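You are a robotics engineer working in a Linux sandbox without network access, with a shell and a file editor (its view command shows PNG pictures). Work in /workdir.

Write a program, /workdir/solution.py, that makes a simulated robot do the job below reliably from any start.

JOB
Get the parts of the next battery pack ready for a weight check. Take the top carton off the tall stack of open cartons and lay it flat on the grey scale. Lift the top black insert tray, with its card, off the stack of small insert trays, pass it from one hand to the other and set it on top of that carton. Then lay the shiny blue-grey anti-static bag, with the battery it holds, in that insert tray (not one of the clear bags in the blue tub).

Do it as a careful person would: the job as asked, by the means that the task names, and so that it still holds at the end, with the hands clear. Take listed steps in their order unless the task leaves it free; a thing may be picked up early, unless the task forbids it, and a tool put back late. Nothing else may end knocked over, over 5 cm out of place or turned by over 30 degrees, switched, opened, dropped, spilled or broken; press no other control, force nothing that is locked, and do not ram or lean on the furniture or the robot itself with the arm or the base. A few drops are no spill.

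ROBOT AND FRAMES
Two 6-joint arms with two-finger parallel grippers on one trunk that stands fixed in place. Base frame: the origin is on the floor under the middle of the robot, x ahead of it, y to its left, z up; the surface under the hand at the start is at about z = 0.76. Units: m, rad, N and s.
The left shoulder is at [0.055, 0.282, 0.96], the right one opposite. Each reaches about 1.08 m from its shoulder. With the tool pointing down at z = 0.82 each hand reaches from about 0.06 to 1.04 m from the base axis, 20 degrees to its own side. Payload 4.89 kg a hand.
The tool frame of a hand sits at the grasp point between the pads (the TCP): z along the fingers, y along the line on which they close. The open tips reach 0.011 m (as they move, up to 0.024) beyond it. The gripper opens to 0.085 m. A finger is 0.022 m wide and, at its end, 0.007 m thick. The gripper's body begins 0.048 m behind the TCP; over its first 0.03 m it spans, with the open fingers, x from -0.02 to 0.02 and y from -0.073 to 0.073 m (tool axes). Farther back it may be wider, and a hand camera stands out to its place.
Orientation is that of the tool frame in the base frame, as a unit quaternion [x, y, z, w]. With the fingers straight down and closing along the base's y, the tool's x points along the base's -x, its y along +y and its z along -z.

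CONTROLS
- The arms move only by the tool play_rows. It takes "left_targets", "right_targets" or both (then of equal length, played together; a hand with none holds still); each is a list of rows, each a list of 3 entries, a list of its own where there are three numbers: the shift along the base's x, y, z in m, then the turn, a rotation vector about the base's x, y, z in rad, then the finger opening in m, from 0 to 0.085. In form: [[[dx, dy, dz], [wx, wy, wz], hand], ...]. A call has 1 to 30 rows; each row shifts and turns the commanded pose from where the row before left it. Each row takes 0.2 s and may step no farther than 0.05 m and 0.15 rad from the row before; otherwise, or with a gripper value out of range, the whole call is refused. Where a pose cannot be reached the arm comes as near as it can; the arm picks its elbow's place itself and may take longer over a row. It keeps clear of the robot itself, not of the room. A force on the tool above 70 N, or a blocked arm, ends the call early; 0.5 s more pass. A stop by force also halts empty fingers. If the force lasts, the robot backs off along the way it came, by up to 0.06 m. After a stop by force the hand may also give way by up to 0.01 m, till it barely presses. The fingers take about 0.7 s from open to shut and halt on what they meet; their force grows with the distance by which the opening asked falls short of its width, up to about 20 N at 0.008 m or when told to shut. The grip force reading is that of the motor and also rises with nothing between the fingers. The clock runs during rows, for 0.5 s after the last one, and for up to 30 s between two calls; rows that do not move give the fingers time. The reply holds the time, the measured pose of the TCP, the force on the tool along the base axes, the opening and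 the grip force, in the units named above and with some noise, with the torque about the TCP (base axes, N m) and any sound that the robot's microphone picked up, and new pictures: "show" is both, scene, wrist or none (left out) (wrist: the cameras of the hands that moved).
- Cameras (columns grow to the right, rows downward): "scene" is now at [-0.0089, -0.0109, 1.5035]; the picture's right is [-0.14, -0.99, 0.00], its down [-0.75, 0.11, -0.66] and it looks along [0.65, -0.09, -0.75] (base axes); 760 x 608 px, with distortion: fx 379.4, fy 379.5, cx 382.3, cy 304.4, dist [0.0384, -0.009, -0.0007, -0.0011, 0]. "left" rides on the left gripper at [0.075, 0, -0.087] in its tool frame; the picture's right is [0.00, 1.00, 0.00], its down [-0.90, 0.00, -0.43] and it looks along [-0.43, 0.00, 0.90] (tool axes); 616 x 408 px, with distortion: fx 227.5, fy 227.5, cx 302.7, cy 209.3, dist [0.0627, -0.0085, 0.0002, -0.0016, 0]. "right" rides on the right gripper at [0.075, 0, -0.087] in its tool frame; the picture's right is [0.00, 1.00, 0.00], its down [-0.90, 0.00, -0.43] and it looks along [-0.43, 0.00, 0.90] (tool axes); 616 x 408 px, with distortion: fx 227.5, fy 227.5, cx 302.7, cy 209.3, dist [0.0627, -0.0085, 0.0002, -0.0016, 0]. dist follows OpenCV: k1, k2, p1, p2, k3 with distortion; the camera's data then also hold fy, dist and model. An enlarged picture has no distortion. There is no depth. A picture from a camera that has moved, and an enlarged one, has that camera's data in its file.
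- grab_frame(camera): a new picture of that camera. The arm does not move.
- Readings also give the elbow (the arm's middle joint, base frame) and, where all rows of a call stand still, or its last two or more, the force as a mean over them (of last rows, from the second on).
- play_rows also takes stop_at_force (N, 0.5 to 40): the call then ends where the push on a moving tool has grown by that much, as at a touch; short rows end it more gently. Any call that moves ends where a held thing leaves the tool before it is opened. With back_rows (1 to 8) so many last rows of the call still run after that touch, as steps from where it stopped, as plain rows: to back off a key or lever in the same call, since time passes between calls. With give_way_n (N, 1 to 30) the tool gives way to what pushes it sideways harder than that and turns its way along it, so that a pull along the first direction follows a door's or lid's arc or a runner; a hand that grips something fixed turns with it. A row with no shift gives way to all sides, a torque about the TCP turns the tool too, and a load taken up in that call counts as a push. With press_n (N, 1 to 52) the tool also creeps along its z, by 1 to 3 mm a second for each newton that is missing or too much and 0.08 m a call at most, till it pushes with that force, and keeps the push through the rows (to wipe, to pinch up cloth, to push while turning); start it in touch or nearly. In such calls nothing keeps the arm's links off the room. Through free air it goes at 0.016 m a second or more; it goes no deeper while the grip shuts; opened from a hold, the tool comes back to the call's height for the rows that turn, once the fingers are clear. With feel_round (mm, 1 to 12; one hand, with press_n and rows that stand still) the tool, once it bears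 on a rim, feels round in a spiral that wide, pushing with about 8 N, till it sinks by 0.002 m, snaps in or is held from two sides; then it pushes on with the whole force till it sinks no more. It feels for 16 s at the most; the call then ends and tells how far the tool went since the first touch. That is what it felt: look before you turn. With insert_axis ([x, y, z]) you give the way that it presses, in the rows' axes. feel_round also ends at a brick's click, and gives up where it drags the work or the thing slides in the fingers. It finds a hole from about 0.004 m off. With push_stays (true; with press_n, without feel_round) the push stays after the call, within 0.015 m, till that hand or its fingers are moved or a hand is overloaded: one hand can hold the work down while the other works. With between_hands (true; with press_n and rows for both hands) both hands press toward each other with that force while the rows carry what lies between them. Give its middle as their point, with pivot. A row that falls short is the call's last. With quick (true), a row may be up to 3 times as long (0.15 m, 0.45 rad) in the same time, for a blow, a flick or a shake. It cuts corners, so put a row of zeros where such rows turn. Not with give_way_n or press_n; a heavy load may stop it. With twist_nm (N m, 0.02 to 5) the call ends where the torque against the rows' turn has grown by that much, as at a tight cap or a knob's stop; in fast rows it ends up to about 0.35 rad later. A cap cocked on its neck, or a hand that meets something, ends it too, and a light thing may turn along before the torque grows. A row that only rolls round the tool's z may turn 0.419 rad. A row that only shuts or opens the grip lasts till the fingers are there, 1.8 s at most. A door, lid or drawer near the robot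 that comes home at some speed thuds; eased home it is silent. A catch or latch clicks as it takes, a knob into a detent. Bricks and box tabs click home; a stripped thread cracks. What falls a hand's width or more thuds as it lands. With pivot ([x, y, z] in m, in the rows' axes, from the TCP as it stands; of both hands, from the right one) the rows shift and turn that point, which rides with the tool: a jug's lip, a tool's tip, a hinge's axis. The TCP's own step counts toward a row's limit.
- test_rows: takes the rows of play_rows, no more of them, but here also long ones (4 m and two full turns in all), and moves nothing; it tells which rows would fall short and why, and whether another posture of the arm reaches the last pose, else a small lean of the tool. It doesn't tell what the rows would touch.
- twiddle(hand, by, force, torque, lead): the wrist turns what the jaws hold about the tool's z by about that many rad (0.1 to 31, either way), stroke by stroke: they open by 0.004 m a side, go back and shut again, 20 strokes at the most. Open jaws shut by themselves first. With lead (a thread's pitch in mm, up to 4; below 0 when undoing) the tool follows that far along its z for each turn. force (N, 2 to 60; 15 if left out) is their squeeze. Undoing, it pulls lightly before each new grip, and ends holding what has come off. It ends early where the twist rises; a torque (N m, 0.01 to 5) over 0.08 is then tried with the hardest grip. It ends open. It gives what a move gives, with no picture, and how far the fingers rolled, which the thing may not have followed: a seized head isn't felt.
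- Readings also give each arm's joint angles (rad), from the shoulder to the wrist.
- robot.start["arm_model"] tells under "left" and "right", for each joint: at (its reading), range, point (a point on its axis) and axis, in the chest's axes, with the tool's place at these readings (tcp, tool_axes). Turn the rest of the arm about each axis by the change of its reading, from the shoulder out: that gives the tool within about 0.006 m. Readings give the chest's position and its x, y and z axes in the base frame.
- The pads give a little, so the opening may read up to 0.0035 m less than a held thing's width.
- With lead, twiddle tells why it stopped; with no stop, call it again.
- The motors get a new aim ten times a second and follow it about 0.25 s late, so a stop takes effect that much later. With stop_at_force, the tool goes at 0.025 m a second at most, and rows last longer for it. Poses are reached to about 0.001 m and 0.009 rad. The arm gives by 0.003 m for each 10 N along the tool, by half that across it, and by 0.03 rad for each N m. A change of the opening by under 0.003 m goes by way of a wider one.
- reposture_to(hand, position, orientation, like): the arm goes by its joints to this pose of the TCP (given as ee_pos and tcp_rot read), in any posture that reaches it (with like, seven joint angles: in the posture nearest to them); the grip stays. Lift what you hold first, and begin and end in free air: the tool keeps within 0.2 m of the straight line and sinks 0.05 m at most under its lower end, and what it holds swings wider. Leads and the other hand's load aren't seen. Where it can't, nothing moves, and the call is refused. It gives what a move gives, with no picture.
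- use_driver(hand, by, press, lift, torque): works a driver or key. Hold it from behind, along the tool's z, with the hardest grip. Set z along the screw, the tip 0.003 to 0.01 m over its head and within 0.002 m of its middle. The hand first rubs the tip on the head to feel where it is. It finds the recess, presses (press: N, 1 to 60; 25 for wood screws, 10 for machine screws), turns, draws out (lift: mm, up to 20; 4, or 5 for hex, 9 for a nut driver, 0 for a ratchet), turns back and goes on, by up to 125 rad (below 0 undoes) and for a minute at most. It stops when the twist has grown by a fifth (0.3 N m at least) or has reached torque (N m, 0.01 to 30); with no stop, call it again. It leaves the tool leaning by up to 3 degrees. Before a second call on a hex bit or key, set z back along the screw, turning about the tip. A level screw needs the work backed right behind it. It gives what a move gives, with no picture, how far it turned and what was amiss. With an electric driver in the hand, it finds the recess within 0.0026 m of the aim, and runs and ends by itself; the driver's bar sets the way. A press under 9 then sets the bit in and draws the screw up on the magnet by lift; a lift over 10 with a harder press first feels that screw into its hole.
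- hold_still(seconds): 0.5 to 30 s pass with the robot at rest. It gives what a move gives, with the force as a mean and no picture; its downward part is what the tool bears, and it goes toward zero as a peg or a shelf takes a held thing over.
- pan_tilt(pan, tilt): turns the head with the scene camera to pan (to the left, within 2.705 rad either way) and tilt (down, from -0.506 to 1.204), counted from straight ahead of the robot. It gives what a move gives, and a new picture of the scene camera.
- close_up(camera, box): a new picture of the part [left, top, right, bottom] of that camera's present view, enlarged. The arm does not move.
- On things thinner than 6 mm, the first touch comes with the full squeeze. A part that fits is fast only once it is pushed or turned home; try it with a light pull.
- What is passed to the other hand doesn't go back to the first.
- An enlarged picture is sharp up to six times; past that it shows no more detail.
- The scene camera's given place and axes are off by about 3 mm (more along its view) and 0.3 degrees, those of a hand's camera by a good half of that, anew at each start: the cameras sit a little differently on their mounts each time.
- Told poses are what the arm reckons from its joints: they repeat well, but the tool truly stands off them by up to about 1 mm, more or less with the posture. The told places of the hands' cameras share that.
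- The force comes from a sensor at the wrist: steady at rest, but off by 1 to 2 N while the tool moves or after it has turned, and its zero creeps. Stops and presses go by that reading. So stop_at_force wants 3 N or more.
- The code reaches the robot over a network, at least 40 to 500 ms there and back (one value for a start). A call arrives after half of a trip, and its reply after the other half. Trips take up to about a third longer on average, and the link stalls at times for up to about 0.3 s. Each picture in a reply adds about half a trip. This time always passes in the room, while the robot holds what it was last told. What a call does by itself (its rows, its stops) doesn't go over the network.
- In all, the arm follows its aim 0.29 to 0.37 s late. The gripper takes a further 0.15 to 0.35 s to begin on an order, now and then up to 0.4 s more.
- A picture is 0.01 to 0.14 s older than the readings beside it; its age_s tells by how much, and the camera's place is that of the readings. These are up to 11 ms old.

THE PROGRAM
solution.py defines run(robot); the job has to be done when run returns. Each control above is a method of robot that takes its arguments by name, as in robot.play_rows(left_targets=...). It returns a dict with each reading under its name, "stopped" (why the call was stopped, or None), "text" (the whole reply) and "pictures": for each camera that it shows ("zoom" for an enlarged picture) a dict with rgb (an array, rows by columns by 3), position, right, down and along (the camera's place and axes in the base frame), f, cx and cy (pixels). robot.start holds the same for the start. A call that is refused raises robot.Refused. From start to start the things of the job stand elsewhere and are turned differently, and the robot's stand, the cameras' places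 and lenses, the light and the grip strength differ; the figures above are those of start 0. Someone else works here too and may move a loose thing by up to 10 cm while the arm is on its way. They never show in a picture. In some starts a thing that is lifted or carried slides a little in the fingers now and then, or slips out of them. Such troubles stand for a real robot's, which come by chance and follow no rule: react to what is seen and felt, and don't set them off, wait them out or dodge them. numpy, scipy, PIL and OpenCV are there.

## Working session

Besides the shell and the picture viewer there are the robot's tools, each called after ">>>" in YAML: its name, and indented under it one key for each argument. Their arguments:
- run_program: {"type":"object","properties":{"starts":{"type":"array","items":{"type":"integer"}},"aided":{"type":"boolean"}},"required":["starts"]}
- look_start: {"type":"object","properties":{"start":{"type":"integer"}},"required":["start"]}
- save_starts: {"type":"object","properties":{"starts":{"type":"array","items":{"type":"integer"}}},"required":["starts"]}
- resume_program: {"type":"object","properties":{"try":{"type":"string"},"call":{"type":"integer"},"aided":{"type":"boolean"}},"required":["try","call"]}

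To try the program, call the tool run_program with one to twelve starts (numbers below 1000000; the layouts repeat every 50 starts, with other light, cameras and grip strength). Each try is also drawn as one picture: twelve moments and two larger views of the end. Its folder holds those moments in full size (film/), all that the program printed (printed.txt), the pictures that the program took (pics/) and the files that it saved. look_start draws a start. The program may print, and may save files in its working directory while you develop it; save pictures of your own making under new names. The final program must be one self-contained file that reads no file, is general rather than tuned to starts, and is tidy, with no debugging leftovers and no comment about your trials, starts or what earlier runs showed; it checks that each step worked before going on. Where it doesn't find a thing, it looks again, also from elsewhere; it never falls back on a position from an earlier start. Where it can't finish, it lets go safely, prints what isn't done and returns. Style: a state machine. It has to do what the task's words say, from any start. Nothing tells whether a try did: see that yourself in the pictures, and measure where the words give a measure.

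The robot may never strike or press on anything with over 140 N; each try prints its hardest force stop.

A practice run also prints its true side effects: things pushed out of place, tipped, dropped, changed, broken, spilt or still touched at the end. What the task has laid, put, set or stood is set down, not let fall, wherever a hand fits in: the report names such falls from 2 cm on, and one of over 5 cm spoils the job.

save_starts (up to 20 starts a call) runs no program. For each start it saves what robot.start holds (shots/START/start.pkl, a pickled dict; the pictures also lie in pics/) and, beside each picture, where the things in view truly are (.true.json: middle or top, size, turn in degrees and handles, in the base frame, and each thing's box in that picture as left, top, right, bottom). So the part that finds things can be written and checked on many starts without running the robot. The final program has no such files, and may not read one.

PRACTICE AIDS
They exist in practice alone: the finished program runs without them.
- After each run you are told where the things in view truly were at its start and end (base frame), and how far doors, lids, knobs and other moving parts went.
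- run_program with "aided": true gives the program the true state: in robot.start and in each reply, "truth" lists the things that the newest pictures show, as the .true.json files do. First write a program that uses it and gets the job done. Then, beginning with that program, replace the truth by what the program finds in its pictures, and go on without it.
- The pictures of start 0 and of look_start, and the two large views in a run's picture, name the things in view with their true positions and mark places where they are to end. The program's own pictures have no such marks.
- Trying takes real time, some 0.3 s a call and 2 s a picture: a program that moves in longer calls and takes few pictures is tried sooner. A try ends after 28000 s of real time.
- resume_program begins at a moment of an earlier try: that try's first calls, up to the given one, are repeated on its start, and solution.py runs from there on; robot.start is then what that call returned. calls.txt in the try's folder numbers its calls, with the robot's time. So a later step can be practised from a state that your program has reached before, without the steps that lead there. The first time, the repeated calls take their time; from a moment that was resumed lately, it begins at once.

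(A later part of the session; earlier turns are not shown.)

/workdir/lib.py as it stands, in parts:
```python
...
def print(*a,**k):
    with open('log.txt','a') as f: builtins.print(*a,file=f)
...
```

```bash
cd /workdir && sed -n 520,1000p solution.py
```

```text
            best = scores.argmax()
            picked.append(Pose(places[best], axes[best]))
            scores[np.linalg.norm(marks - marks[best], axis=1) < apart] = 0
        return picked

    def find(self, views, area, heights, count=4, tilt=0.0):
        """The poses in the area (middle, radius) at which such a thing shows well, the best first."""
        middle, radius = area
        steps = np.arange(-radius, radius, 0.01)
        grid = np.stack(np.meshgrid(middle[0] + steps, middle[1] + steps, heights), axis=-1).reshape(len(steps), -1, 3)
        strong = views[0].cues_at(grid)[..., self.cue] > self.least
        marks = grid[strong & (np.linalg.norm(grid[..., :2] - middle[:2], axis=-1) < radius)]
        if not len(marks):
            return []
        turns = turn(np.outer(np.arange(0, self.period - 0.01, np.pi / 12), UP))
        places = (marks[:, None] - turns @ self.mark).reshape(-1, 3)
        eye, depth = views[0].camera.p, np.ptp(heights) / len(heights)
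        fits = []
        for guess in self.pick(views, places, np.tile(turns, (len(marks), 1, 1)), 0.008, count, 0.05):
            for farther in {-2 * depth, 0.0, 2 * depth}:
                start = guess.shifted(farther * unit(guess.at(self.mark) - eye))
                fits.append(self.fit(views, start, (0.006, 0.006, depth, tilt, tilt, 0.08)))
        found = []
        for score, pose in best_first(fits):
            green = views[0].cues_at([[pose.p]], 2.0)[0, 0, PLAIN] < 1.0
            new = all(views[0].aside(pose.at(self.mark), other.at(self.mark)) > 0.02 for other in found)
            if score > self.good and new and not green:
                found.append(pose)
        return found


CARTON_LOOKS = Looks(
    outline(-0.099, -0.085, -0.0545, 0.0545, 0, ORANGE, sides="xX")
    + outline(-0.099, -0.085, -0.0545, 0.0545, 0, ORANGE, 2.0, sides="yY")
    + outline(0.072, 0.0925, -0.048, 0.0, 0, LIGHT, 1.5, spacing=0.005)
    + outline(0.083, 0.092, 0.009, 0.048, 0, ORANGE, 0.5, sides="xX"),
    mark=(-0.092, 0, 0), cue=ORANGE, least=1.2, good=0.38)

SCALE_LOOKS = Looks(
    outline(-0.08, 0.08, -0.085, 0.085, 0, LIGHT, radius=0.014)
    + outline(-0.08, 0.08, -0.085, 0.085, 0, PLAIN, radius=0.014, shows=(1, 0))
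    + outline(-0.08, 0.08, -0.085, 0.085, -0.012, PLAIN, radius=0.014, shows=(-1, 0))
    + spot(*TARE_BUTTON[:2], 0.009, LIGHT, -2.0),
    cue=PLAIN, least=2.0, good=0.27)

CARD_LOOKS = Looks(outline(-0.036, 0.036, -0.032, 0.032, 0, LIGHT, spacing=0.005), least=10.0, period=np.pi, good=0.55)

TRAY_LOOKS = Looks(
    outline(-0.0848, 0.0848, -0.0435, 0.0435, 0, LIGHT, -1.0, 0.004, (1, 0))
    + outline(-0.0838, 0.0838, -0.042, 0.042, -0.0125, LIGHT, 1.0, 0.004, (1, 0))
    + outline(-0.0893, 0.0933, -0.048, 0.048, 0, LIGHT, 1.0, 0.006, (-1, -0.05))
    + outline(-0.0893, 0.0933, -0.048, 0.048, 0, PLAIN, 0.7, 0.006, (1, -0.14))
    + outline(-0.0915, 0.0955, -0.05, 0.05, -0.013, PLAIN, 0.7, 0.006, (-1, 0.14)),
    cue=PLAIN, least=2.0, good=0.3)

FINGER_SIDES = Pose([0.011, 0, 0], [[0, 0, 1], [1, 0, 0], [0, 1, 0]])   # the fingers' faces toward their camera
FINGER_LOOKS = Looks([
    probe for x0, x1, pad in ((-0.0493, -0.0443, "X"), (0.0443, 0.0493, "x")) for probe in
    outline(x0, x1, -0.0262, 0.0, 0, LIGHT, sides="xXy", spacing=0.003)
    + outline(x0, x1, -0.0262, 0.0093, 0, PLAIN, sides="Y")
    + outline(x0 - 0.0012, x1 + 0.0012, -0.025, 0.009, -0.022, PLAIN, sides=pad)])


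def find_trays(views, area, tilt=0.0):
    """The poses of the trays that hold a card, the plainest card's first. The card leads to the rim round it."""
    along, across, turned, end = (a.ravel() for a in np.meshgrid(
        np.arange(-0.051, 0.052, 0.003), np.arange(-0.012, 0.013, 0.003),
        np.arange(-0.3, 0.31, 0.05), np.arange(4) * np.pi / 2))
    axes = turn(np.outer(turned + end, UP))
    places = np.einsum("nij,nj->ni", axes, np.column_stack([along, across, np.full(along.size, TRAY_DEPTH - 0.002)]))
    found = []
    for card in CARD_LOOKS.find(views, area, CARD_HEIGHTS, 6, tilt):
        levels = [card.levelled().shifted(farther * unit(card.p - views[0].camera.p)) for farther in (0, 0.02, 0.04)]
        level = best_first(CARD_LOOKS.fit(views, way, (0.003, 0.003, 0.008, 0, 0, 0.04), 0.003) for way in levels)[0][1]
        guesses = [guess for floor in (card, card.levelled(), level)
                   for guess in TRAY_LOOKS.pick(views, floor.at(places), floor.R @ axes, 0.003, 5, 0.008)]
        spread = (0.002, 0.002, 0.0005, 0.015, 0.015, 0.03)
        score, tray = best_first(TRAY_LOOKS.fit(views, guess, spread, 0.003) for guess in guesses)[0]
        if score > TRAY_LOOKS.good and all(views[0].aside(tray.p, other.p) > 0.05 for other in found):
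            found.append(tray)
    return found


def find_bag(view, area, height):
    """The blue patch of a bag's size that is nearest to the area's middle, as (pose, outline), or None."""
    middle, radius = area
    cell = radius / 200
    steps = np.arange(-200, 201) * cell
    grid = np.stack(np.meshgrid(middle[0] + steps, middle[1] + steps, height), axis=-1)[:, :, 0]
    small, large = (np.ones((int(reach / cell) * 2 + 1,) * 2, np.uint8) for reach in (0.004, 0.03))
    cue = np.nan_to_num(view.cues_at(grid, 0.7)[..., BLUE])
    bluest_near = cv2.dilate(cv2.GaussianBlur(cue, (0, 0), 0.008 / cell), large)
    blue = cv2.morphologyEx(np.uint8(cue > np.maximum(0.55 * bluest_near, 1.3)), cv2.MORPH_CLOSE, small)
    found = []
    for contour in cv2.findContours(blue, cv2.RETR_EXTERNAL, cv2.CHAIN_APPROX_NONE)[0]:
        m = cv2.moments(contour)
        if 0.45 < m["m00"] * cell ** 2 / (BAG[0] * BAG[1]) < 1.4:
            pose = Pose.flat(*grid[0, 0] + np.array([m["m10"], m["m01"], 0]) / m["m00"] * cell,
                             np.arctan2(2 * m["mu11"], m["mu20"] - m["mu02"]) / 2)
            edge = grid[contour[:, 0, 1], contour[:, 0, 0]]
            local = pose.local(edge)
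            length, width, _ = np.ptp(local, axis=0) / BAG
            ends = local[np.abs(local[:, 1]) < 0.015, 0]
            if 0.75 < length < 1.25 and 0.55 < width < 1.35 and min(ends.max(), -ends.min()) > 0.036:
                found.append((pose, edge))
    return min(found, key=lambda bag: np.linalg.norm((bag[0].p - middle)[:2]), default=None)


def clutter_round(view, scale):
    """The places round the scale where something stands that is neither green mat nor white paper."""
    steps = np.arange(-0.21, 0.21, 0.01)
    grid = np.stack(np.meshgrid(steps, steps, 0.0), axis=-1)[:, :, 0]
    cues = view.cues_at(scale.at(grid), 0.003 / view.grain(scale.p))
    taken = (cues[..., PLAIN] > 2.0) & (cues[..., LIGHT] < 10.0)
    return scale.at(grid[taken & (box_distance(grid, *SCALE[:2]) > 0.02)])


def mouth_signs(view, bag, edge):
    """How much the bag's end along +x looks like its mouth: a cut edge that outshines the film, or gathered film."""
    local = bag.local(edge)
    end = local[local[:, 0] > 0.035]
    across = end[np.abs(end[:, 1]) < 0.022, None] + np.outer(np.arange(-0.007, 0.004, 0.0005), [1, 0, 0])
    light = np.nan_to_num(view.cues_at(bag.at(across), 0.5)[..., LIGHT])
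    shine = np.median(light[:, 10:].max(axis=1) - light[:, :6].mean(axis=1))
    return shine + 15 * max(0.0, 0.9 - np.ptp(end[:, 1]) / BAG[1])


class Eyes:
    """Takes the pictures. A hand's camera is trued on its own fingers whenever they are wide open."""

    def __init__(self, body):
        self.body, self.robot = body, body.robot
        self.mounts = {hand: (0.3, np.zeros(3)) for hand in HANDS}   # the best sighting's score and shift
        self.latest = None

    def head(self, pan=-0.1, tilt=0.85):
        self.latest = "scene", View(self.robot.pan_tilt(pan=pan, tilt=tilt)["pictures"]["scene"])
        return self.latest[1]

    def hand(self, hand):
        self.body.rest()
        pose, width = self.body.measured(hand), self.body.width(hand)
        picture = self.robot.grab_frame(camera=hand)["pictures"][hand]
        if width > WIDE - 0.001:
            fingers = pose * FINGER_SIDES
            score, seen = FINGER_LOOKS.fit([View(picture)], fingers, (0.002, 0.002, 0.003, 0, 0, 0), 0.002)
            if score > self.mounts[hand][0]:
                self.mounts[hand] = score, (fingers.p - seen.p) @ pose.R
        view = View(picture, width)
        view.camera = view.camera.shifted(pose.R @ self.mounts[hand][1])
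        self.latest = hand, view
        return view

    def closer(self, point):
        """The part of the latest view round the point, enlarged."""
        camera, view = self.latest
        half = np.array([0.22, 0.18]) / view.grain(point)
        size = np.array(view.hidden.shape[::-1])
        middle = np.clip(view.pixels(view.camera.local(point)), 0, size)
        box = np.clip([middle - half, middle + half], 0, size).astype(int)
        return View(self.robot.close_up(camera=camera, box=box.ravel().tolist())["pictures"]["zoom"])

    def head_on(self, point):
        self.head()
        return self.closer(point)


# ------------------------------------------------------------------ planning

CARTON_BITE = 0.022                      # how far the fingers reach over the carton's corner
CARTON_SLOPE = 0.26                      # the carton's slope as it first meets the scale
SKEWS = (0.5, 0.7, 0.85, 0.95, 1.05)     # angles between the carton's length and the hand that holds it
BEFORE_THE_CORNER = (-0.05, 0.02, 0.0)   # whence the hand slides on to the carton, in the carton's frame
OFF_THE_STACK = (-0.07, -0.17, 0.02)     # the carton's first move, in its own frame
RIM_SPOT = 0.060                         # from the middle of a long rim to where a hand pinches it
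RIM_OPENING = 0.021                      # of the fingers that go down on both sides of the rim
MOUTH_SPOT = 0.0062                      # from the bag's cut edge to where a hand pinches it
MOUTH_OPENING = 0.048                    # of the fingers that come down on the film there
FOLD_OPENING = 0.025                     # of the fingers once the film has risen between them
HANGING_BAG = (0.09, 0.09, 0.088)        # the room that the bag takes under the fingertips
CARRY_GAP = 0.022                        # the room kept under a carried thing


def carton_grip(skew):
    """The level hand that holds the near left corner by the carton's thickness, in the carton's frame."""
    fingers = heading(-skew)
    corner = np.array([-CARTON[0], CARTON[1], -CARTON[2]]) / 2
    inward = 0.011 * (1 - skew / (np.pi / 4)) * np.cross(fingers, UP)
    return tool(corner + inward + (CARTON_BITE - tip_reach(CARTON[2])) * fingers, fingers, -UP)


def carton_view(carton):
    """The left hand's pose for a look at the corner that it is to take."""
    return (carton * carton_grip(0)).turned(0.5 * carton.R[:, 1]).shifted(carton.R @ [-0.06, 0, 0.10])


def carton_distance(points):
    """The distance of points in the carton's frame from the carton with its open flap."""
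    return box_distance(points - [FLAP[0] / 2, 0, 0], CARTON[0] + FLAP[0], CARTON[1])


def carton_seat(scale, yaw, grip, aim):
    """The carton's pose on the scale, nearest to the aim, that leaves the button free and the lower finger room."""
    along, across = np.meshgrid(np.arange(-0.046, 0.03, 0.002), np.arange(-0.046, 0.047, 0.002))
    level = Pose.flat(*scale.p + CARTON[2] * UP, yaw)
    shifts = np.column_stack([along.ravel(), across.ravel(), np.zeros(along.size)])
    button = level.local(scale.at(TARE_BUTTON)) - shifts
    fits = carton_distance(button) > 0.019
    for side in (-0.011, 0.0, 0.011):
        finger = scale.local(level.at(shifts + grip.at([side, 0, tip_reach(CARTON[2])])))
        fits &= box_distance(finger, SCALE[0], SCALE[1], 0.016) > 0
    if not fits.any():
        return None
    places = level.at(shifts[fits])
    return Pose(places[np.linalg.norm(places - aim, axis=1).argmin()], level.R)


@dataclass
class CartonPlan:
    """A grip, and the hand's poses as the carton is laid down."""
    grip: Pose
    hover: Pose
    landing: Pose   # the sloping carton's far side meets the scale
    sunk: Pose      # the open hand has let the held corner down
    back: Pose      # the lower finger is out from under it


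def carton_plan(scale, seat, grip):
    level = seat * grip
    ahead, hinge = level.R[:, 2], np.cross(UP, level.R[:, 2])
    under = seat.at(footprint((1.1 * CARTON[0], CARTON[1]), 0.005) + [0.05 * CARTON[0], 0, -CARTON[2]])
    borne = under[box_distance(scale.local(under), SCALE[0], SCALE[1], 0.016) < 0]
    edge = borne[(borne @ ahead).argmax()]
    dip = ((under - edge) @ ahead).max() * np.sin(CARTON_SLOPE)
    landing = level.turned(CARTON_SLOPE * hinge, edge).shifted((0.002 + max(0.0, dip - SCALE[2])) * UP)
    opened = landing * Pose([0, 0, (tip_reach(CARTON[2]) - tip_reach(WIDE)) / 2])
    lip = opened.at([0, WIDE / 2, tip_reach(WIDE) - 0.015])
    sunk = opened.turned(0.23 * hinge, lip).shifted((scale.p[2] - 0.003 - lip[2]) * UP)
    return CartonPlan(grip, landing.shifted(0.06 * UP), landing, sunk, sunk.shifted(-0.035 * ahead))


def carton_plans(arm, flip, scale, clutter, stack, grips):
    """The plans that leave the wrist room, first those that lay the carton most centrally and clear of the clutter."""
    plans = []
    for grip, yaw, shift in product(grips, np.radians(np.arange(-120, 61, 4)), ([0, 0, 0], [0.03, -0.015, 0])):
        seat = carton_seat(scale, yaw, grip, scale.p + shift)
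        plan = seat and carton_plan(scale, seat, grip)
        solved = plan and arm.solve(plan.landing, flip, 0.02)
        if solved:
            wrist = solved[1]
            room = min(wrist[:, 0].min() - 0.06, np.linalg.norm((wrist - arm.base)[:, :2], axis=1).min() - 0.17)
            if room > 0 and box_distance(stack.local(wrist), CARTON[0], CARTON[1]).min() > 0.09:
                cost = seat.apart(scale) + 0.008 * abs(wrap(yaw - stack.yaw)) + 0.1 * max(0.0, 0.25 - wrist[:, 0].min())
                spots = seat.local(clutter)
                cost += 0.003 * np.count_nonzero((carton_distance(spots) < 0.02) & (spots[:, 0] > 0))
                plans.append((-cost, plan))
    return [plan for _, plan in best_first(plans)]


def sloped_like(hand, other):
    """The hand that holds the carton, with its fingers sloping as much as the other pose's."""
    sine = other.R[2, 2]
    return tool(hand.p, np.sqrt(1 - sine ** 2) * unit(hand.R[:, 2] * [1, 1, 0]) + sine * UP, -UP)


def carton_ways(arm, start, plan, first_flip, last_flip):
    """The arm's ways on from the start's poses to the plan's end. Only a level hand can change the wrist's flip."""
    for via in (sloped_like(plan.hover, start[-1]), sloped_like(start[-1], plan.hover)):
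        way = [via, plan.hover, plan.landing, plan.sunk, plan.back, plan.back.shifted(0.10 * UP)]
        if first_flip == last_flip:
            gets_there = arm.follows(start + [via], first_flip)
        else:
            gets_there = abs(start[-1].R[2, 2]) + abs(via.R[2, 2]) < 0.01 and arm.follows(start, first_flip)
        if gets_there and arm.follows(way, last_flip):
            yield way


def floor_under(points, things, margin=0.0):
    """The height of the highest of the things, given as (pose, size), under or near the points."""
    return max([BENCH] + [pose.p[2] for pose, size in things
                          if box_distance(pose.local(points), *size[:2]).min() < margin])


def relief(points, things):
    """The height of what a fingertip meets at each of the points; a tray is hollow."""
    heights = np.full(np.shape(points)[:-1], BENCH)
    for pose, size in things:
        inside = -box_distance(pose.local(points), *size[:2])
        top = pose.p[2] - TRAY_DEPTH * (size is TRAY) * (inside > 0.01)
        heights = np.where(inside > 0, np.maximum(heights, top), heights)
    return heights


def has_room(hand, opening, things):
    """Whether the fingers of a hand that points down keep off the things."""
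    tips = tip_reach(0.0)
    layers = ((0.024, 0.016, tips), (0.034, 0.045, tips - 0.02), (0.05, 0.09, tips - 0.04))
    hull = hand.at(np.vstack([footprint((x, opening + y), 0.005) + z * UP for x, y, z in layers]))
    return bool((hull[:, 2] > relief(hull, things) - 0.003).all())


def low_way(poses, size, things):
    """A carried thing's way through the level poses in short steps, each just clear of what lies beneath."""
    way = poses[:1]
    for start, goal in zip(poses, poses[1:]):
        way += between(start, goal, 1 + int(max(start.apart(goal) / 0.018, abs(wrap(goal.yaw - start.yaw)) / 0.09)))
    heights = np.array([floor_under(pose.at(footprint(size)), things, 0.03) for pose in way]) + size[2] + CARRY_GAP
    heights[0] = max(heights[0], way[0].p[2])
    steps = np.arange(len(way))
    return [pose.at_height((heights - 0.012 * np.abs(steps - i)).max()) for i, pose in enumerate(way)]


def rim_grip(side, lean=0.0):
    """The hand that pinches a long rim near the tray's +x end, in the tray's frame.

    Its camera is outward, and it leans outward along the rim where that is needed for the reach.
    """
    tips = np.array([RIM_SPOT, side * TRAY_RIM, 0.0015 + 0.011 * lean - TRAY_DEPTH])
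    return tool(tips + tip_reach(0.0) * UP, -UP, heading(-np.pi / 2)).turned([0, lean, 0], tips)


def rim_pinches(arm, trays, goals, things):
    """The pinches (hand, grip) with room for the fingers from which the tray gets to one of the goals.

    Those with the least lean come first, among them those on the nearer rim, in the order of the tray's given poses.
    """
    pinches = []
    for upright, lean, rim, tray in product((False, True), (0.0, 0.15, 0.3), (-1, 1), trays):
        side = rim * np.copysign(1, tray.R[:, 1] @ arm.outward(tray.p))
        grip = rim_grip(side, lean)
        tips = tray.at(grip.at([0, 0, tip_reach(0.0)]))
        hand = (tray * grip).turned(upright * tray.step_to(tray.levelled())[1], tips)
        outer_finger = tray.at(footprint((0.022, 0.008)) + [RIM_SPOT, side * (TRAY_RIM + 0.014), 0])
        overshot = [(goal * grip).shifted(0.015 * arm.outward(goal.p) + CARRY_GAP * UP) for goal in goals]
        if floor_under(outer_finger, things, 0.003) < max(tips[2], BENCH + 0.001) and any(
                arm.follows([hand, hand.shifted(0.04 * UP), pose]) for pose in overshot):
            pinches.append((hand, grip))
    return pinches


def meeting_way(arms, stack, carton, things):
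    """The tray's poses in front of its stack and where the hands meet: over free bench, or else over the carton."""
    def between_hands(x, y, floor):
        out = sum(arm.outward(np.array([x, y, floor])) for arm in arms)
        return Pose.flat(x, y, floor + CARRY_GAP + TRAY[2], np.arctan2(out[1], out[0]) - np.pi / 2)

    x, y = stack.p[0] - 0.28, stack.p[1]
    for back, left in sorted(product((0.0, 0.05, 0.1, 0.15), (-0.05, 0.0, 0.05, 0.1)), key=np.linalg.norm):
        place = between_hands(x - back, y + left, BENCH)
        if floor_under(place.at(footprint(TRAY)), things, 0.035) == BENCH:
            return place, place
    return between_hands(max(x, carton.p[0]), y, BENCH), between_hands(*carton.p)


def tray_seats(carton, toward):
    return carton.shifted(TRAY[2] * UP).both_ways(toward)


def mouth_seats(tray, toward):
    """Where the fingertips let go of the bag's mouth so that the bag lies in the middle of the tray."""
    return [way * Pose([BAG[0] / 2 - 0.01, 0, 0.004 - TRAY_DEPTH]) for way in tray.both_ways(toward)]


def mouth_grip(arm, mouth, tray):
    """The hand that pinches the bag's mouth and can bring it to the tray, in the mouth's frame; or None."""
    for side in (-1, 1):
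        grip = tool(tip_reach(0.0) * UP, -UP, heading(side * np.pi / 2))
        for seat in mouth_seats(tray, mouth.R[:, 0]):
            if arm.follows([pose * grip for pose in (mouth, peeled(mouth)[-1], peeled(seat)[-1], seat)]):
                return grip
    return None


def bag_slide(mouth, grip, things):
    """The hand that presses on the bag, and the shortest slide that makes room at its mouth; or None."""
    for length, angle, back in product((0.025, 0.05, 0.075, 0.1), (0.0, 0.6, -0.6, 1.2, -1.2), (0.09, 0.06)):
        spot, shift = mouth * Pose([-back, 0, 0]), -length * heading(mouth.yaw + angle)
        floor = relief(spot.p, things)
        press, goal = spot.at_height(floor) * grip, mouth.shifted(0.7 * shift).at_height(floor)
        way = [press] + between(press, press.shifted(shift), 4)
        if (relief(goal.p, things) == floor and has_room(goal * grip, MOUTH_OPENING, things)
                and all(has_room(pose, 0.0, things) for pose in way)):
            return press, shift
    return None


def peeled(mouth):
    """The mouth's poses on an arc that stands the bag up without dragging it, till it hangs free."""
    arc = ((0.0075, 0.04), (0.025, 0.07), (0.025, HANGING_BAG[2] + CARRY_GAP))
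    return [mouth * Pose([-back, 0, up]) for back, up in arc]


def view_from_above(arm, thing, height, toward):
    """A pose that puts the hand's camera over an end of a thing, if it can the one toward a direction; or None.

    Far out the hand leans back, which keeps its wrist from under the shelf.
    """
    out = arm.outward(thing.p)
    for lean in np.arange(np.interp(thing.p[0], [0.72, 0.85], [0.0, 0.2]), 0.61, 0.1):
        for way in thing.levelled().both_ways(toward):
            R = turn(lean * np.cross(out, UP)) @ tool(way.p, -UP, -way.R[:, 1]).R
            pose = Pose(way.at([0.075, 0, height]) - height * max(0.0, lean - 0.2) * out - R @ HAND_CAMERA, R)
            if arm.solve(pose, spare=0.015) is not None:
                return pose
    return None


# ------------------------------------------------------------- state machine

BENCH_AREA = (np.array([0.55, 0.0, BENCH]), 0.8)
HEAD_TURNS = ((-0.1, 0.85), (0.3, 0.9), (-0.5, 0.95))
HAND_LOOKOUTS = (("right", (0.45, -0.25, 1.12)), ("left", (0.45, 0.12, 1.15)))
LEVEL = (0.006, 0.006, 0, 0, 0, 0.06)   # the spread of a fit for what lies flat at a known height
SURE = 0.48                             # the score that tells a thing from a likeness in an enlarged picture
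GLIMPSE = 0.22                          # the score that shows a half hidden thing to be where it was
MOST_VISITS = 7                         # of any one state
MOST_SETBACKS = 16

GRIP_WIDTHS = {"carton": (0.016, 0.024), "tray": (0.002, 0.009), "bag": (0.0007, 0.02)}
STEPS = {"carton": "lay the top carton on the scale",
         "tray": "pass the top insert tray to the other hand and set it on the carton",
         "bag": "lay the anti-static bag in the insert tray"}


class Load:
    """What a hand holds."""

    def __init__(self, hand, grip, taken):
        self.hand = hand
        self.grip = self.first_grip = grip   # the hand's pose in the thing's frame
        self.taken = taken                   # the hand's pose with the thing on its support


class Job:
    """Each state is a method that does one step, checks it and returns the next state."""

    def __init__(self, robot):
        self.body = Body(robot)
        self.eyes = Eyes(self.body)
        self.troubles = (Setback, robot.Refused)
        self.to_do = list(STEPS)
        self.visits = Counter()
        self.scale = self.carton = self.tray = self.mouth = None   # their poses as last seen
        self.carton_stack = self.tray_stack = None                 # where the top ones lay, once they are lifted
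        self.clutter = None                                        # places round the scale that are taken
        self.other_trays = []
        self.load = None
        self.tray_hand = "right"   # the left one from the pass on
        self.bag_hand = None
        self.misses = 0            # pinches that have failed in a row

    def run(self):
        state = self.find_scale
        while state:
            self.visits[state] += 1
            if self.visits[state] > (MOST_SETBACKS if state == self.recover else MOST_VISITS):
                state = self.finish
            try:
                state = state()
            except self.troubles as trouble:
                print("Setback in %s: %s" % (state.__name__, trouble))
                state = self.recover

    # The carton

    def find_scale(self):
        for view in self.search():
            for guess in SCALE_LOOKS.find([view], BENCH_AREA, [BENCH + SCALE[2]], 8)[:2]:
                close = [self.eyes.closer(guess.p)]
                score, scale = best_first(SCALE_LOOKS.fit(close, guess.turned(k * np.pi / 2 * UP), LEVEL)
                                          for k in range(4))[0]
                if score > SURE:
                    self.scale, self.clutter = scale, clutter_round(close[0], scale)
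                    return self.lay_carton if self.load else self.find_carton
        raise Setback("the scale is nowhere to be seen")

    def find_carton(self):
        tall = BENCH + 6 * CARTON[2]
        for view in self.search():
            for guess in CARTON_LOOKS.find([view], BENCH_AREA, tall + np.arange(0, 0.21, 0.04), 10):
                if guess.p[2] > tall:
```

```bash
cd /workdir && sed -n 1000,1477p solution.py
```

```text
                if guess.p[2] > tall:
                    close = [self.eyes.closer(guess.p)]
                    score, carton = CARTON_LOOKS.fit(close, guess, (0.005, 0.005, 0.03, 0, 0, 0.05))
                    if score > SURE:
                        self.carton = carton
                        return self.take_carton
        raise Setback("the tall stack of cartons is nowhere to be seen")

    def take_carton(self):
        body, arm = self.body, self.body.arm["left"]
        self.bring("left", carton_view(self.carton), flip=-1, clear=1.12)
        heights = self.carton.p[2] + np.array([-0.02, 0.0, 0.02])
        view = self.eyes.hand("left")
        found = CARTON_LOOKS.find([view], (self.carton.p, 0.22), heights, 6)
        if not found:
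            raise Setback("the hand's camera doesn't show the top carton")
        carton, expected, self.carton = found[0], self.carton, found[0]
        if self.carton_stack and carton.p[2] < self.carton_stack.p[2] - CARTON[2] / 2:
            return self.check_carton
        if carton.apart(expected) > 0.04:
            return self.take_carton

        body.move("left", (carton * carton_grip(SKEWS[0])).shifted(carton.R @ BEFORE_THE_CORNER + 0.07 * UP))
        views = [self.eyes.hand("left"), view]
        score, seen = CARTON_LOOKS.fit(views[:1], carton, LEVEL)
        if score < GLIMPSE or seen.apart(carton) > 0.01:
            raise Setback("the carton has been moved")
        carton = best_first(CARTON_LOOKS.fit(views, guess, (0.003, 0.003, 0.006, 0, 0, 0.03), 0.003)
                            for guess in (carton, seen))[0][1]

        before, away = carton.R @ BEFORE_THE_CORNER, carton.R @ OFF_THE_STACK
        grips = [grip for grip in map(carton_grip, SKEWS) if arm.solve((carton * grip).turned(-0.12 * UP), -1)]
        grip = self.plan_carton(carton, grips, [carton.shifted(before), carton, carton.shifted(away)])[0].grip
        hold = (carton * grip).shifted(0.001 * UP)
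        body.move("left", hold.shifted(before), opening=0.045, step=0.025, wait=2)
        body.move("left", hold, step=0.012)
        self.seize("left", grip)
        self.carton_stack = self.carton_stack or carton
        body.move("left", hold.shifted(away[2] * UP), step=0.01)
        self.check_load()
        body.move("left", hold.shifted(away), step=0.03)
        return self.lay_carton

    def lay_carton(self):
        body, load, start = self.body, self.load, self.body.pose["left"]
        plan, via = self.plan_carton(self.carton_stack, [load.grip])
        body.move("left", via, plan.hover, step=0.03)
        found = SCALE_LOOKS.find([self.eyes.hand("left")], (self.scale.p, 0.15), [self.scale.p[2]])
        self.check_load()
        if found and found[0].apart(self.scale) < 0.025:
            self.scale = Pose(found[0].p, self.scale.R)
        elif found or self.visits[self.lay_carton] == 1:
            body.move("left", via, start, step=0.03)
            raise Setback("the hand's camera doesn't show the scale where the head saw it")

        held, hand = self.held(), body.measured("left")
        score, seen = CARTON_LOOKS.fit([self.eyes.head_on(held.p)], held, (0.008, 0.008, 0, 0, 0, 0.08), 0.008)
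        if score > CARTON_LOOKS.good:
            load.grip = held.turned(held.step_to(seen)[1], hand.at([0, 0, 0.015])).inverse() * hand
        plan = self.plan_carton(self.carton_stack, [load.grip])[0]
        body.move("left", plan.hover, step=0.025)
        body.move("left", plan.landing, step=0.012)
        self.load = None
        body.play("left", [(plan.landing * Pose([0, 0, (tip_reach(CARTON[2]) - tip_reach(opening)) / 2]), opening)
                           for opening in np.linspace(0.028, WIDE, 8)])
        body.move("left", plan.sunk, plan.back, step=0.009)
        body.move("left", plan.back.shifted(0.10 * UP))
        return self.check_carton

    def check_carton(self):
        height = self.scale.p[2] + CARTON[2]
        for view in self.views_of(self.scale, "left", at_once=True):
            for guess in CARTON_LOOKS.find([view], (self.scale.p, 0.2), [height])[:1]:
                carton = CARTON_LOOKS.fit([view], guess, (0.002, 0.002, 0.01, 0.04, 0.04, 0.02), 0.003)[1]
                inside = -box_distance(self.scale.local(carton.p), *SCALE[:2])
                if abs(carton.p[2] - height) < 0.006 and carton.tilt < 0.07 and inside > 0.015:
                    self.carton = carton.levelled().at_height(height)
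                    self.to_do.remove("carton")
                    return self.find_tray
        raise Setback("the carton doesn't lie flat on the scale")

    # The insert tray

    def find_tray(self):
        for guess in self.tray_guesses():
            for _ in range(3):
                view = self.look_down(self.tray_hand, guess)
                trays = find_trays([view], (guess.p, 0.22), tilt=0.15) if view else []
                tray = next(filter(self.is_our_tray, trays), None)
                if tray is None:
                    break
                if (np.abs(tray.local(guess.p)) < [0.035, 0.025, 0.05]).all() and tray.in_line_with(guess):
                    self.tray = tray.levelled() if tray.tilt < 0.04 else tray
                    if not self.tray_stack:
                        self.other_trays = [self.tray.shifted(-TRAY[2] * UP)] + [t for t in trays if t is not tray]
                    return self.take_tray
                guess = tray
        raise Setback("the top insert tray is nowhere to be seen")

    def take_tray(self):
        hand, arm = self.tray_hand, self.body.arm[self.tray_hand]
        goals = tray_seats(self.carton, UP) if hand == "left" else self.meeting_way()[1:]
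        self.pinch_rim(hand, self.tray.both_ways(arm.homeward), goals)
        self.tray_stack = self.tray_stack or self.tray
        lifted = self.held().levelled().at_height(self.tray.at(footprint(TRAY))[:, 2].max() + CARRY_GAP)
        self.body.move(hand, lifted * self.load.grip, step=0.008)
        self.sight_held_tray()
        return self.set_tray if hand == "left" else self.pass_tray

    def pass_tray(self):
        body = self.body
        self.follow_carton(self.eyes.head_on(self.carton.p))
        front, meeting = self.meeting_way()
        self.carry(TRAY, *([front] if self.held().p[0] > front.p[0] + 0.03 else []), meeting)
        self.level_tray(meeting)
        self.bring("left", (meeting.turned(np.pi * UP) * rim_grip(1)).shifted(meeting.R @ [-0.03, 0.03, 0.07]))
        seen = find_trays([self.eyes.hand("left")], (meeting.p, 0.09), tilt=0.15)
        tray = self.sight_held_tray().turned(np.pi * self.held().R[:, 2])
        if not seen:
            raise Setback("the left hand's camera doesn't show the tray and its card")
        if np.linalg.norm(seen[0].p - tray.p) > 0.006 and self.misses % 2 == 0:   # the cameras are trusted in turn
            tray = seen[0].both_ways(tray.R[:, 0])[0]

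        self.pinch_rim("left", [tray], tray_seats(self.carton, UP))
        self.load.taken = self.load.taken.shifted(-CARRY_GAP * UP)
        body.grip("right", RIM_OPENING)
        self.check_load()
        self.tray_hand = "left"
        body.move("right", body.pose["right"] * Pose([0, 0, -0.03]), step=0.01)
        body.move("right", body.pose["right"] * Pose([0.06, 0, -0.05]))
        return self.set_tray

    def set_tray(self):
        body = self.body
        body.park("right")
        self.follow_carton(self.eyes.head_on(self.carton.p))
        seat = self.choose_seat(tray_seats(self.carton, self.sight_held_tray().R[:, 0]))
        self.carry(TRAY, seat)
        self.level_tray(seat.shifted(CARRY_GAP * UP))
        if self.follow_carton(self.eyes.latest[1]):
            return self.set_tray
        body.feel("left", seat.shifted(0.0015 * UP) * self.load.grip)
        self.tray, self.load = seat, None
        body.let_go("left")
        return self.check_tray

    def check_tray(self):
        for view in self.views_of(self.carton, "left"):
            for tray in find_trays([view], (self.carton.p, 0.1), tilt=0.1)[:1]:
                self.tray = tray.levelled()
                off = np.abs(self.carton.local(tray.p) - TRAY[2] * UP)
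                if (off < [0.03, 0.02, 0.006]).all() and tray.tilt < 0.08 and tray.in_line_with(self.carton):
                    self.to_do.remove("tray")
                    return self.find_bag
        raise Setback("the tray doesn't sit squarely on the carton")

    # The bag

    def find_bag(self):
        for view in self.search():
            guess = self.see_mouth(view, BENCH_AREA)
            hands = [hand for hand in reversed(HANDS) if guess and mouth_grip(self.body.arm[hand], guess, self.tray)]
            for hand in hands:
                bag = guess * Pose([MOUTH_SPOT - BAG[0] / 2, 0, 0])
                close = self.look_down(hand, bag, 0.18)
                mouth = close and self.see_mouth(close, (bag.p, 0.2))
                if mouth:
                    self.mouth, self.bag_hand = mouth, hand
                    return self.take_bag
        raise Setback("the anti-static bag is nowhere to be seen")

    def take_bag(self):
        body, hand, mouth, grip = self.body, self.bag_hand, self.mouth, self.bag_grip()
        pinch = mouth * grip
        if not has_room(pinch, MOUTH_OPENING, self.things()):
            return self.slide_bag
        self.hover(hand, pinch, WIDE)
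        seen = self.see_mouth(self.eyes.hand(hand), (mouth.p, 0.2), toward=mouth.R[:, 0])
        if seen is None or seen.apart(mouth) > 0.008:
            raise Setback("the bag isn't where it was")

        body.grip(hand, MOUTH_OPENING)
        if not body.feel(hand, pinch.shifted(-0.008 * UP)) or body.pose[hand].p[2] > pinch.p[2] + 0.015:
            raise Setback("the fingers didn't come down on the bag's film")
        body.grip(hand, FOLD_OPENING)
        if self.misses % 2 == 0:   # easing off here keeps the lower film out of the fold
            body.move(hand, body.pose[hand].shifted(0.003 * UP))
        self.misses += 1
        self.seize(hand, grip)
        body.move(hand, pinch.shifted(0.012 * UP), step=0.006)
        self.check_load()
        body.move(hand, *(pose * grip for pose in peeled(mouth)), step=0.012)
        self.check_load()
        self.misses = 0
        return self.lay_bag

    def slide_bag(self):
        body, hand = self.body, self.bag_hand
        slide = bag_slide(self.mouth, self.bag_grip(), self.things())
        if slide is None:
            raise Setback("there is no room for the fingers at the bag's mouth")
        press, shift = slide
        self.hover(hand, press, 0.0)
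        if not body.feel(hand, press.shifted(-0.004 * UP)) or body.pose[hand].p[2] > press.p[2] + 0.025:
            raise Setback("the fingers didn't come down on the bag")
        press = body.pose[hand].shifted(-0.0025 * UP)
        body.move(hand, press, press.shifted(shift), step=0.006)
        body.let_go(hand)
        return self.check_bag if self.visits[self.check_bag] else self.find_bag

    def lay_bag(self):
        body, hand, grip = self.body, self.load.hand, self.load.grip
        self.carry(HANGING_BAG, peeled(self.choose_seat(mouth_seats(self.tray, self.held().R[:, 0])))[-1])
        views = [self.eyes.hand(hand)]
        self.check_load()
        guesses = self.tray.both_ways(UP) + TRAY_LOOKS.find(views, (self.tray.p, 0.14), [self.tray.p[2]])
        score, tray = best_first(TRAY_LOOKS.fit(views, guess, LEVEL) for guess in guesses)[0]
        if score < GLIMPSE:
            raise Setback("the hand's camera doesn't show the tray under the bag")
        if (np.abs(self.tray.local(tray.p)[:2]) > [0.02, 0.008]).any():
            self.tray = tray
            return self.lay_bag
        seat = mouth_seats(self.tray, self.held().R[:, 0])[0]
        body.move(hand, *(pose * grip for pose in peeled(seat)[::-1] + [seat]), step=0.012)
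        self.load = None
        body.grip(hand, 0.04)
        body.move(hand, (seat * grip).shifted(0.05 * UP), step=0.012)
        return self.check_bag

    def check_bag(self):
        for view in self.views_of(self.tray, self.bag_hand):
            found = find_bag(view, (self.tray.p, 0.2), self.tray.p[2] - TRAY_DEPTH / 2)
            if found:
                battery = self.tray.local(found[0].at(footprint(BATTERY)))
                if box_distance(battery, *TRAY[:2]).max() > -0.005:
                    raise Setback("the bag lies on the tray's rim")
                self.to_do.remove("bag")
                return self.finish
        raise Setback("the bag isn't in the tray")

    # After a setback, and at the end

    def recover(self):
        """Frees the empty hands and goes on from whatever is still held."""
        body, thing = self.body, self.to_do[0]
        body.rest()
        if self.load and not self.holding():
            if thing == "tray":
                self.tray = self.held().shifted(-CARRY_GAP * UP)
            self.load = None
        for hand in self.free_hands():
            if not body.parked(hand):
                body.let_go(hand)
        if not self.load:
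            return {"carton": self.find_scale if not self.carton_stack else self.find_carton,
                    "tray": self.find_tray, "bag": self.find_bag}[thing]
        body.park(self.free_hands()[0])
        if thing == "carton":
            body.move("left", self.load.taken.shifted(self.carton_stack.R @ OFF_THE_STACK), step=0.03)
            return self.find_scale
        if thing == "tray":
            self.tray_hand = self.load.hand
            return self.set_tray if self.tray_hand == "left" else self.pass_tray
        self.carry(HANGING_BAG, self.mouth)
        return self.lay_bag

    def finish(self):
        """Puts back what is still held, takes the hands clear and tells what isn't done."""
        for step in [self.put_back] + [lambda hand=hand: self.body.park(hand) for hand in HANDS]:
            try:
                step()
            except self.troubles as trouble:
                print("Setback in finish: %s" % trouble)
        print("Not done: %s." % "; ".join(STEPS[thing] for thing in self.to_do) if self.to_do else "The job is done.")

    # Looking

    def search(self):
        """Views of the bench from one place after another: the head's first, then those of the empty hands."""
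        for hand in self.free_hands():
            self.body.park(hand)
        for pan, tilt in HEAD_TURNS:
            yield self.eyes.head(pan, tilt)
            for hand in self.free_hands():
                self.body.park(hand)
        for hand, place in () if self.load else HAND_LOOKOUTS:
            self.bring(hand, tool(place, -UP, heading(np.pi / 2)))
            yield self.eyes.hand(hand)

    def look_down(self, hand, thing, height=0.2):
        """The hand's view of a thing from above; None out of reach."""
        body, arm = self.body, self.body.arm[hand]
        toward = arm.homeward if body.parked(hand) else arm.homeward / 2 + body.pose[hand].R[:, 0]
        pose = view_from_above(arm, thing, height, toward)
        if pose is None:
            return None
        self.bring(hand, pose)
        return self.eyes.hand(hand)

    def views_of(self, thing, first, at_once=False):
        """Views of a thing by one hand and then the other; at once means from where the first one is."""
        if at_once:
            yield self.eyes.hand(first)
        for hand in sorted(HANDS, key=lambda hand: hand != first):
            view = self.look_down(hand, thing)
            if view:
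                yield view

    def tray_guesses(self):
        """Places to look for the tray: where it was last, then wherever a card shows."""
        if self.tray:
            yield self.tray
        for view in self.search():
            cards = CARD_LOOKS.find([view], BENCH_AREA, CARD_HEIGHTS, 10)
            for card in sorted(cards, key=self.tray.apart if self.tray else lambda card: -card.p[2])[:3]:
                yield card

    def is_our_tray(self, tray):
        """Till it is lifted that is the one on a stack, and later the one that wasn't there before."""
        if not self.tray_stack:
            return tray.p[2] > BENCH + 1.5 * TRAY[2]
        return all(tray.apart(other) > 0.035 or tray.p[2] > other.p[2] + TRAY[2] / 2 for other in self.other_trays)

    def sight_held_tray(self):
        """Sees how the tray has slid in the fingers, and gives its pose."""
        load = self.load
        views = [self.eyes.hand(load.hand)]
        self.check_load()
        hand, held = self.body.measured(load.hand), self.held()
        guesses = held.both_ways(UP) + (hand * load.first_grip.inverse()).both_ways(UP)
        fits = [TRAY_LOOKS.fit(views, guess, (0.0015, 0, 0.001, 0, 0.07, 0), 0.004, hand * Pose([0, 0, 0.02]))
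                for guess in guesses]
        load.grip = best_first(fits)[0][1].both_ways(held.R[:, 0])[0].inverse() * hand
        return self.held()

    def follow_carton(self, view):
        """Takes note if the view shows the carton elsewhere than it was; tells whether it does."""
        for carton in CARTON_LOOKS.find([view], (self.carton.p, 0.22), [self.carton.p[2]])[:1]:
            if carton.apart(self.carton) > 0.006 + 0.025 * np.linalg.norm(carton.p - view.camera.p):
                self.scale = carton * self.carton.inverse() * self.scale
                self.carton = carton
                return True
        return False

    def see_mouth(self, view, area, toward=None):
        """The spot at which to pinch the bag, on what bears it and with x out of the mouth; or None."""
        found = find_bag(view, area, area[0][2] + BAG[2])
        if found:
            floor = relief(found[0].at([[-0.04, 0, 0], [0, 0, 0], [0.04, 0, 0]]), self.things()).min()
            found = find_bag(view, area, floor + BAG[2])
        if not found:
            return None
        bag, edge = found
        if toward is None:
            bag = max(bag.both_ways(UP), key=lambda way: mouth_signs(view, way, edge))
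        else:
            bag = bag.both_ways(toward)[0]
        local = bag.local(edge)
        end = np.median(local[(local[:, 0] > 0) & (np.abs(local[:, 1]) < 0.015), 0])
        return bag * Pose([end - MOUTH_SPOT, 0, -BAG[2]])

    # Holding and carrying

    def free_hands(self):
        return [hand for hand in HANDS if not self.load or hand != self.load.hand]

    def things(self):
        """What is known to lie where the tray and the bag are carried, as (pose, size)."""
        flap = self.carton * Pose([(CARTON[0] + FLAP[0]) / 2, 0, 0])
        trays = self.other_trays + ([] if "tray" in self.to_do else [self.tray])
        return [(self.scale, SCALE), (self.carton, CARTON), (flap, FLAP)] + [(tray, TRAY) for tray in trays]

    def bring(self, hand, pose, **way):
        """Takes an open hand to the pose, with the other one out of its way unless it holds something."""
        for other in self.free_hands():
            if other != hand:
                self.body.park(other)
        self.body.travel(hand, pose, opening=WIDE, **way)

    def hover(self, hand, pose, opening):
        """Takes a hand that points down to just over the pose, with the fingertips above whatever is near."""
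        height = max(pose.p[2] + 0.027, floor_under(pose.p, self.things(), 0.09) + tip_reach(0.0) + 0.012)
        self.body.travel(hand, pose.at_height(height), opening=opening, clear=height + 0.035)

    def holding(self):
        least, most = GRIP_WIDTHS[self.to_do[0]]
        return least < self.body.width(self.load.hand) < most

    def held(self):
        return self.body.measured(self.load.hand) * self.load.grip.inverse()

    def seize(self, hand, grip):
        """Shuts the fingers and makes sure by their width that they hold the thing whose turn it is."""
        least, most = GRIP_WIDTHS[self.to_do[0]]
        if not least < self.body.grip(hand, 0.0) < most:
            raise Setback("the %s hand got no proper hold of the %s" % (hand, self.to_do[0]))
        self.load = Load(hand, grip, self.body.pose[hand])

    def check_load(self):
        if not self.holding():
            raise Setback("the %s has slipped out of the fingers" % self.to_do[0])

    def plan_carton(self, stack, grips, before=()):
        """The best plan that the arm can follow after the carton's poses before, and a pose on its way there."""
        body, arm = self.body, self.body.arm["left"]
        flip = body.flip("left")
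        for last_flip in (flip, -flip):
            for plan in carton_plans(arm, last_flip, self.scale, self.clutter, stack, grips):
                start = [body.pose["left"]] + [pose * plan.grip for pose in before]
                for way in carton_ways(arm, start, plan, flip, last_flip):
                    if body.can_go("left", *start[1:], *way):
                        return plan, way[0]
        raise Setback("the left hand has no way to lay the carton on the scale")

    def meeting_way(self):
        return meeting_way(self.body.arm.values(), self.tray_stack or self.tray, self.carton, self.things())

    def pinch_rim(self, hand, trays, goals):
        """Pinches the tray's rim, at another spot after two misses."""
        body = self.body
        pinches = rim_pinches(body.arm[hand], trays, goals, self.things())[:2]
        if not pinches:
            raise Setback("the %s hand has no way to pinch the tray" % hand)
        pose, grip = pinches[self.misses // 2 % len(pinches)]
        self.misses += 1
        body.travel(hand, pose * Pose([0, 0, -0.03]), opening=RIM_OPENING, clear=pose.p[2] + 0.06)
        body.rest()
        if body.feel(hand, pose):
            if np.linalg.norm(body.pose[hand].p - pose.p) > 0.003:
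                raise Setback("a finger has met something beside the rim")
            body.move(hand, body.pose[hand] * Pose([0, 0, -0.001]))
        self.seize(hand, grip)
        self.misses = 0

    def level_tray(self, goal):
        """Brings the held tray to the level goal, making up for any slide in the fingers."""
        for _ in range(3):
            tilt = self.sight_held_tray().tilt
            self.body.move(self.load.hand, goal * self.load.grip, step=0.01)
            if tilt < 0.05:
                return

    def carry(self, size, *goals):
        """Takes the held thing through the goals, low over whatever lies on the way."""
        way = [pose * self.load.grip for pose in low_way([self.held().levelled(), *goals], size, self.things())]
        self.body.move(self.load.hand, way[0], step=0.01)
        self.body.sweep(self.load.hand, way[1:])
        self.check_load()

    def choose_seat(self, seats):
        """The first of the held thing's seats that its hand gets to."""
        hand = self.load.hand
        for seat in seats:
            way = [(seat * self.load.grip).at_height(self.body.pose[hand].p[2]), seat * self.load.grip]
            if self.body.arm[hand].follows([self.body.pose[hand]] + way) and self.body.can_go(hand, *way):
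                return seat
        raise Setback("the %s hand can't bring the %s to its place" % (hand, self.to_do[0]))

    def put_back(self):
        """Sets a held thing down where it was taken."""
        if self.load:
            body, hand, taken = self.body, self.load.hand, self.load.taken
            height = max(body.pose[hand].p[2], taken.p[2] + 0.02, BENCH + 0.12)
            way = [body.pose[hand].at_height(height), taken.at_height(height), taken.shifted(0.01 * UP)]
            body.move(hand, *way, step=0.02)
            body.feel(hand, taken)
            self.load = None
            body.let_go(hand)

    def bag_grip(self):
        grip = mouth_grip(self.body.arm[self.bag_hand], self.mouth, self.tray)
        if grip is None:
            raise Setback("the bag's mouth is out of the %s hand's reach" % self.bag_hand)
        return grip


def run(robot):
    Job(robot).run()
```

```bash
cd /workdir; for s in 40 41 42 43 44 45 46 47 48 49; do echo "== $s"; cat runs/053_start$s/printed.txt; awk '{print $0}' runs/053_start$s/calls.txt | grep -oE 'test_rows|play_rows|grab_frame|reposture_to|close_up|pan_tilt|hold_still' | sort | uniq -c | tr '\n' ' '; echo; done; ls runs/053_start40 runs/053_start40/film
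```

```text
== 40
The job is done.
      5 close_up      17 grab_frame      22 hold_still       7 pan_tilt      63 play_rows       2 reposture_to      51 test_rows 
== 41
The job is done.
      5 close_up      17 grab_frame      22 hold_still       7 pan_tilt      63 play_rows       2 reposture_to       5 test_rows 
== 42
The job is done.
      5 close_up      16 grab_frame      21 hold_still       7 pan_tilt      62 play_rows       2 reposture_to       7 test_rows 
== 43
The job is done.
      5 close_up      16 grab_frame      21 hold_still       7 pan_tilt      62 play_rows       2 reposture_to       5 test_rows 
== 44
The job is done.
      5 close_up      16 grab_frame      21 hold_still       7 pan_tilt      62 play_rows       2 reposture_to       5 test_rows 
== 45
The job is done.
      5 close_up      16 grab_frame      21 hold_still       7 pan_tilt      63 play_rows       2 reposture_to      37 test_rows 
== 46
The job is done.
      5 close_up      16 grab_frame      21 hold_still       7 pan_tilt      63 play_rows       2 reposture_to       5 test_rows 
== 47
The job is done.
      5 close_up      16 grab_frame      21 hold_still       7 pan_tilt      62 play_rows       2 reposture_to      43 test_rows 
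== 48
The job is done.
      5 close_up      16 grab_frame      21 hold_still       7 pan_tilt      63 play_rows       2 reposture_to       5 test_rows 
== 49
The job is done.
      5 close_up      16 grab_frame      21 hold_still       7 pan_tilt      62 play_rows       2 reposture_to      45 test_rows 
runs/053_start40:
calls.txt
film
film.png
pics
printed.txt
solution.py

runs/053_start40/film:
00_0s.png
01_11s.png
02_29s.png
03_47s.png
04_69s.png
05_84s.png
06_101s.png
07_116s.png
08_141s.png
09_170s.png
10_199s.png
11_230s.png
```

View /workdir/runs/053_start49/film.png

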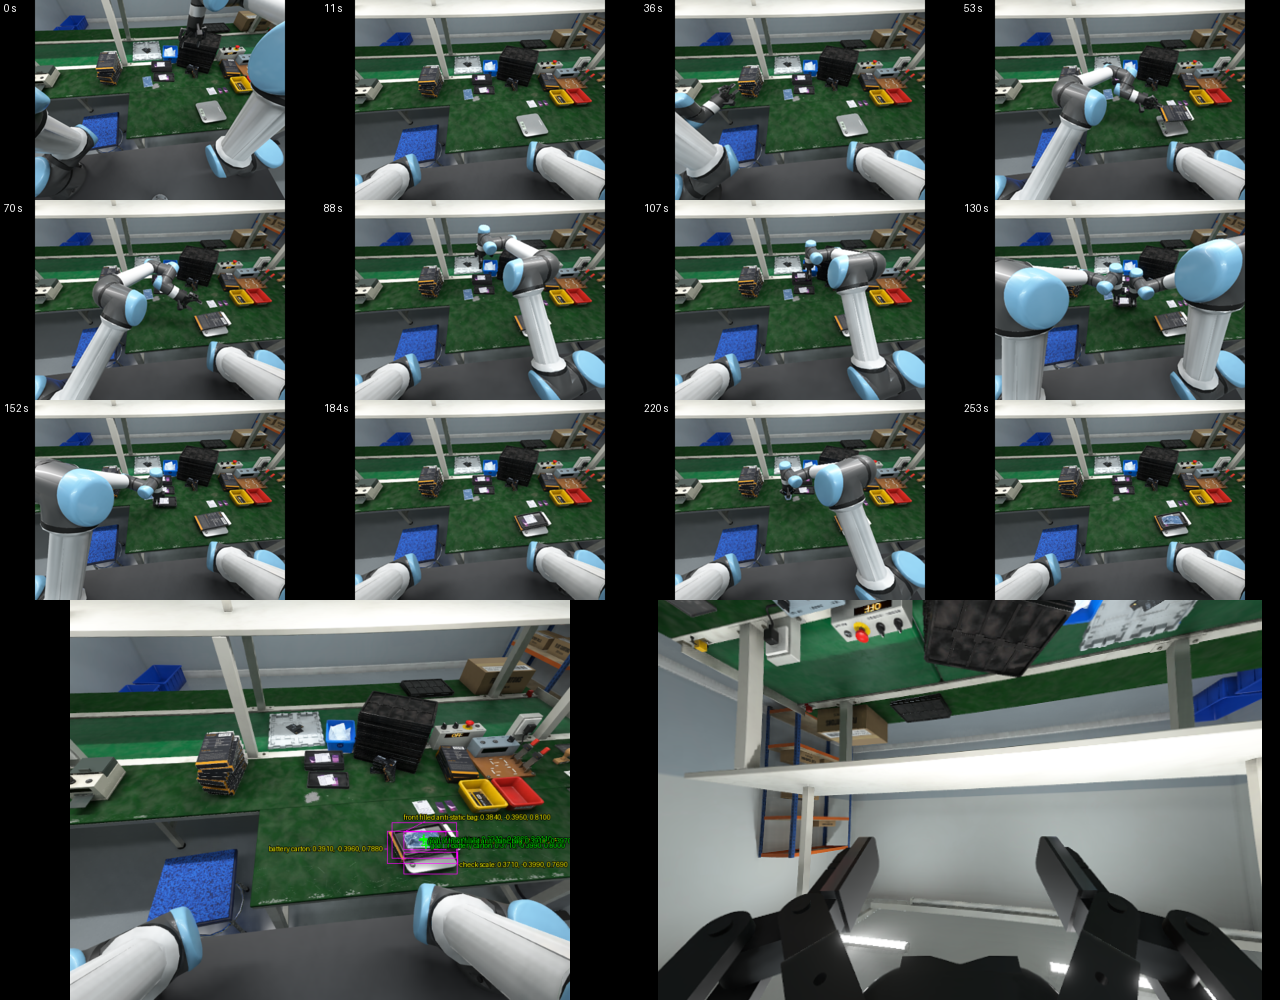

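```bash
cd /workdir && python3 - <<'E'
import glob, cv2, numpy as np
tiles=[]
for s in range(40,50):
    f=sorted(p for p in glob.glob('runs/053_start%d/pics/*.png'%s))[-1]
    im=cv2.imread(f); print(s,f,im.shape)
    im=im[0:300,130:480]
    im=cv2.resize(im,None,fx=1.1,fy=1.1,interpolation=cv2.INTER_CUBIC)
    cv2.putText(im,str(s),(5,25),0,0.9,(0,255,255),2)
    tiles.append(im)
cv2.imwrite('v/final10.png',np.vstack([np.hstack(tiles[:5]),np.hstack(tiles[5:])]))
E
cmp solution.py runs/053_start40/solution.py && echo same
```

```text
40 runs/053_start40/pics/193_right.png (408, 616, 3)
41 runs/053_start41/pics/147_right.png (408, 616, 3)
42 runs/053_start42/pics/145_right.png (408, 616, 3)
43 runs/053_start43/pics/145_right.png (408, 616, 3)
44 runs/053_start44/pics/145_right.png (408, 616, 3)
45 runs/053_start45/pics/177_right.png (408, 616, 3)
46 runs/053_start46/pics/146_right.png (408, 616, 3)
47 runs/053_start47/pics/183_right.png (408, 616, 3)
48 runs/053_start48/pics/145_right.png (408, 616, 3)
49 runs/053_start49/pics/186_right.png (408, 616, 3)
same
```

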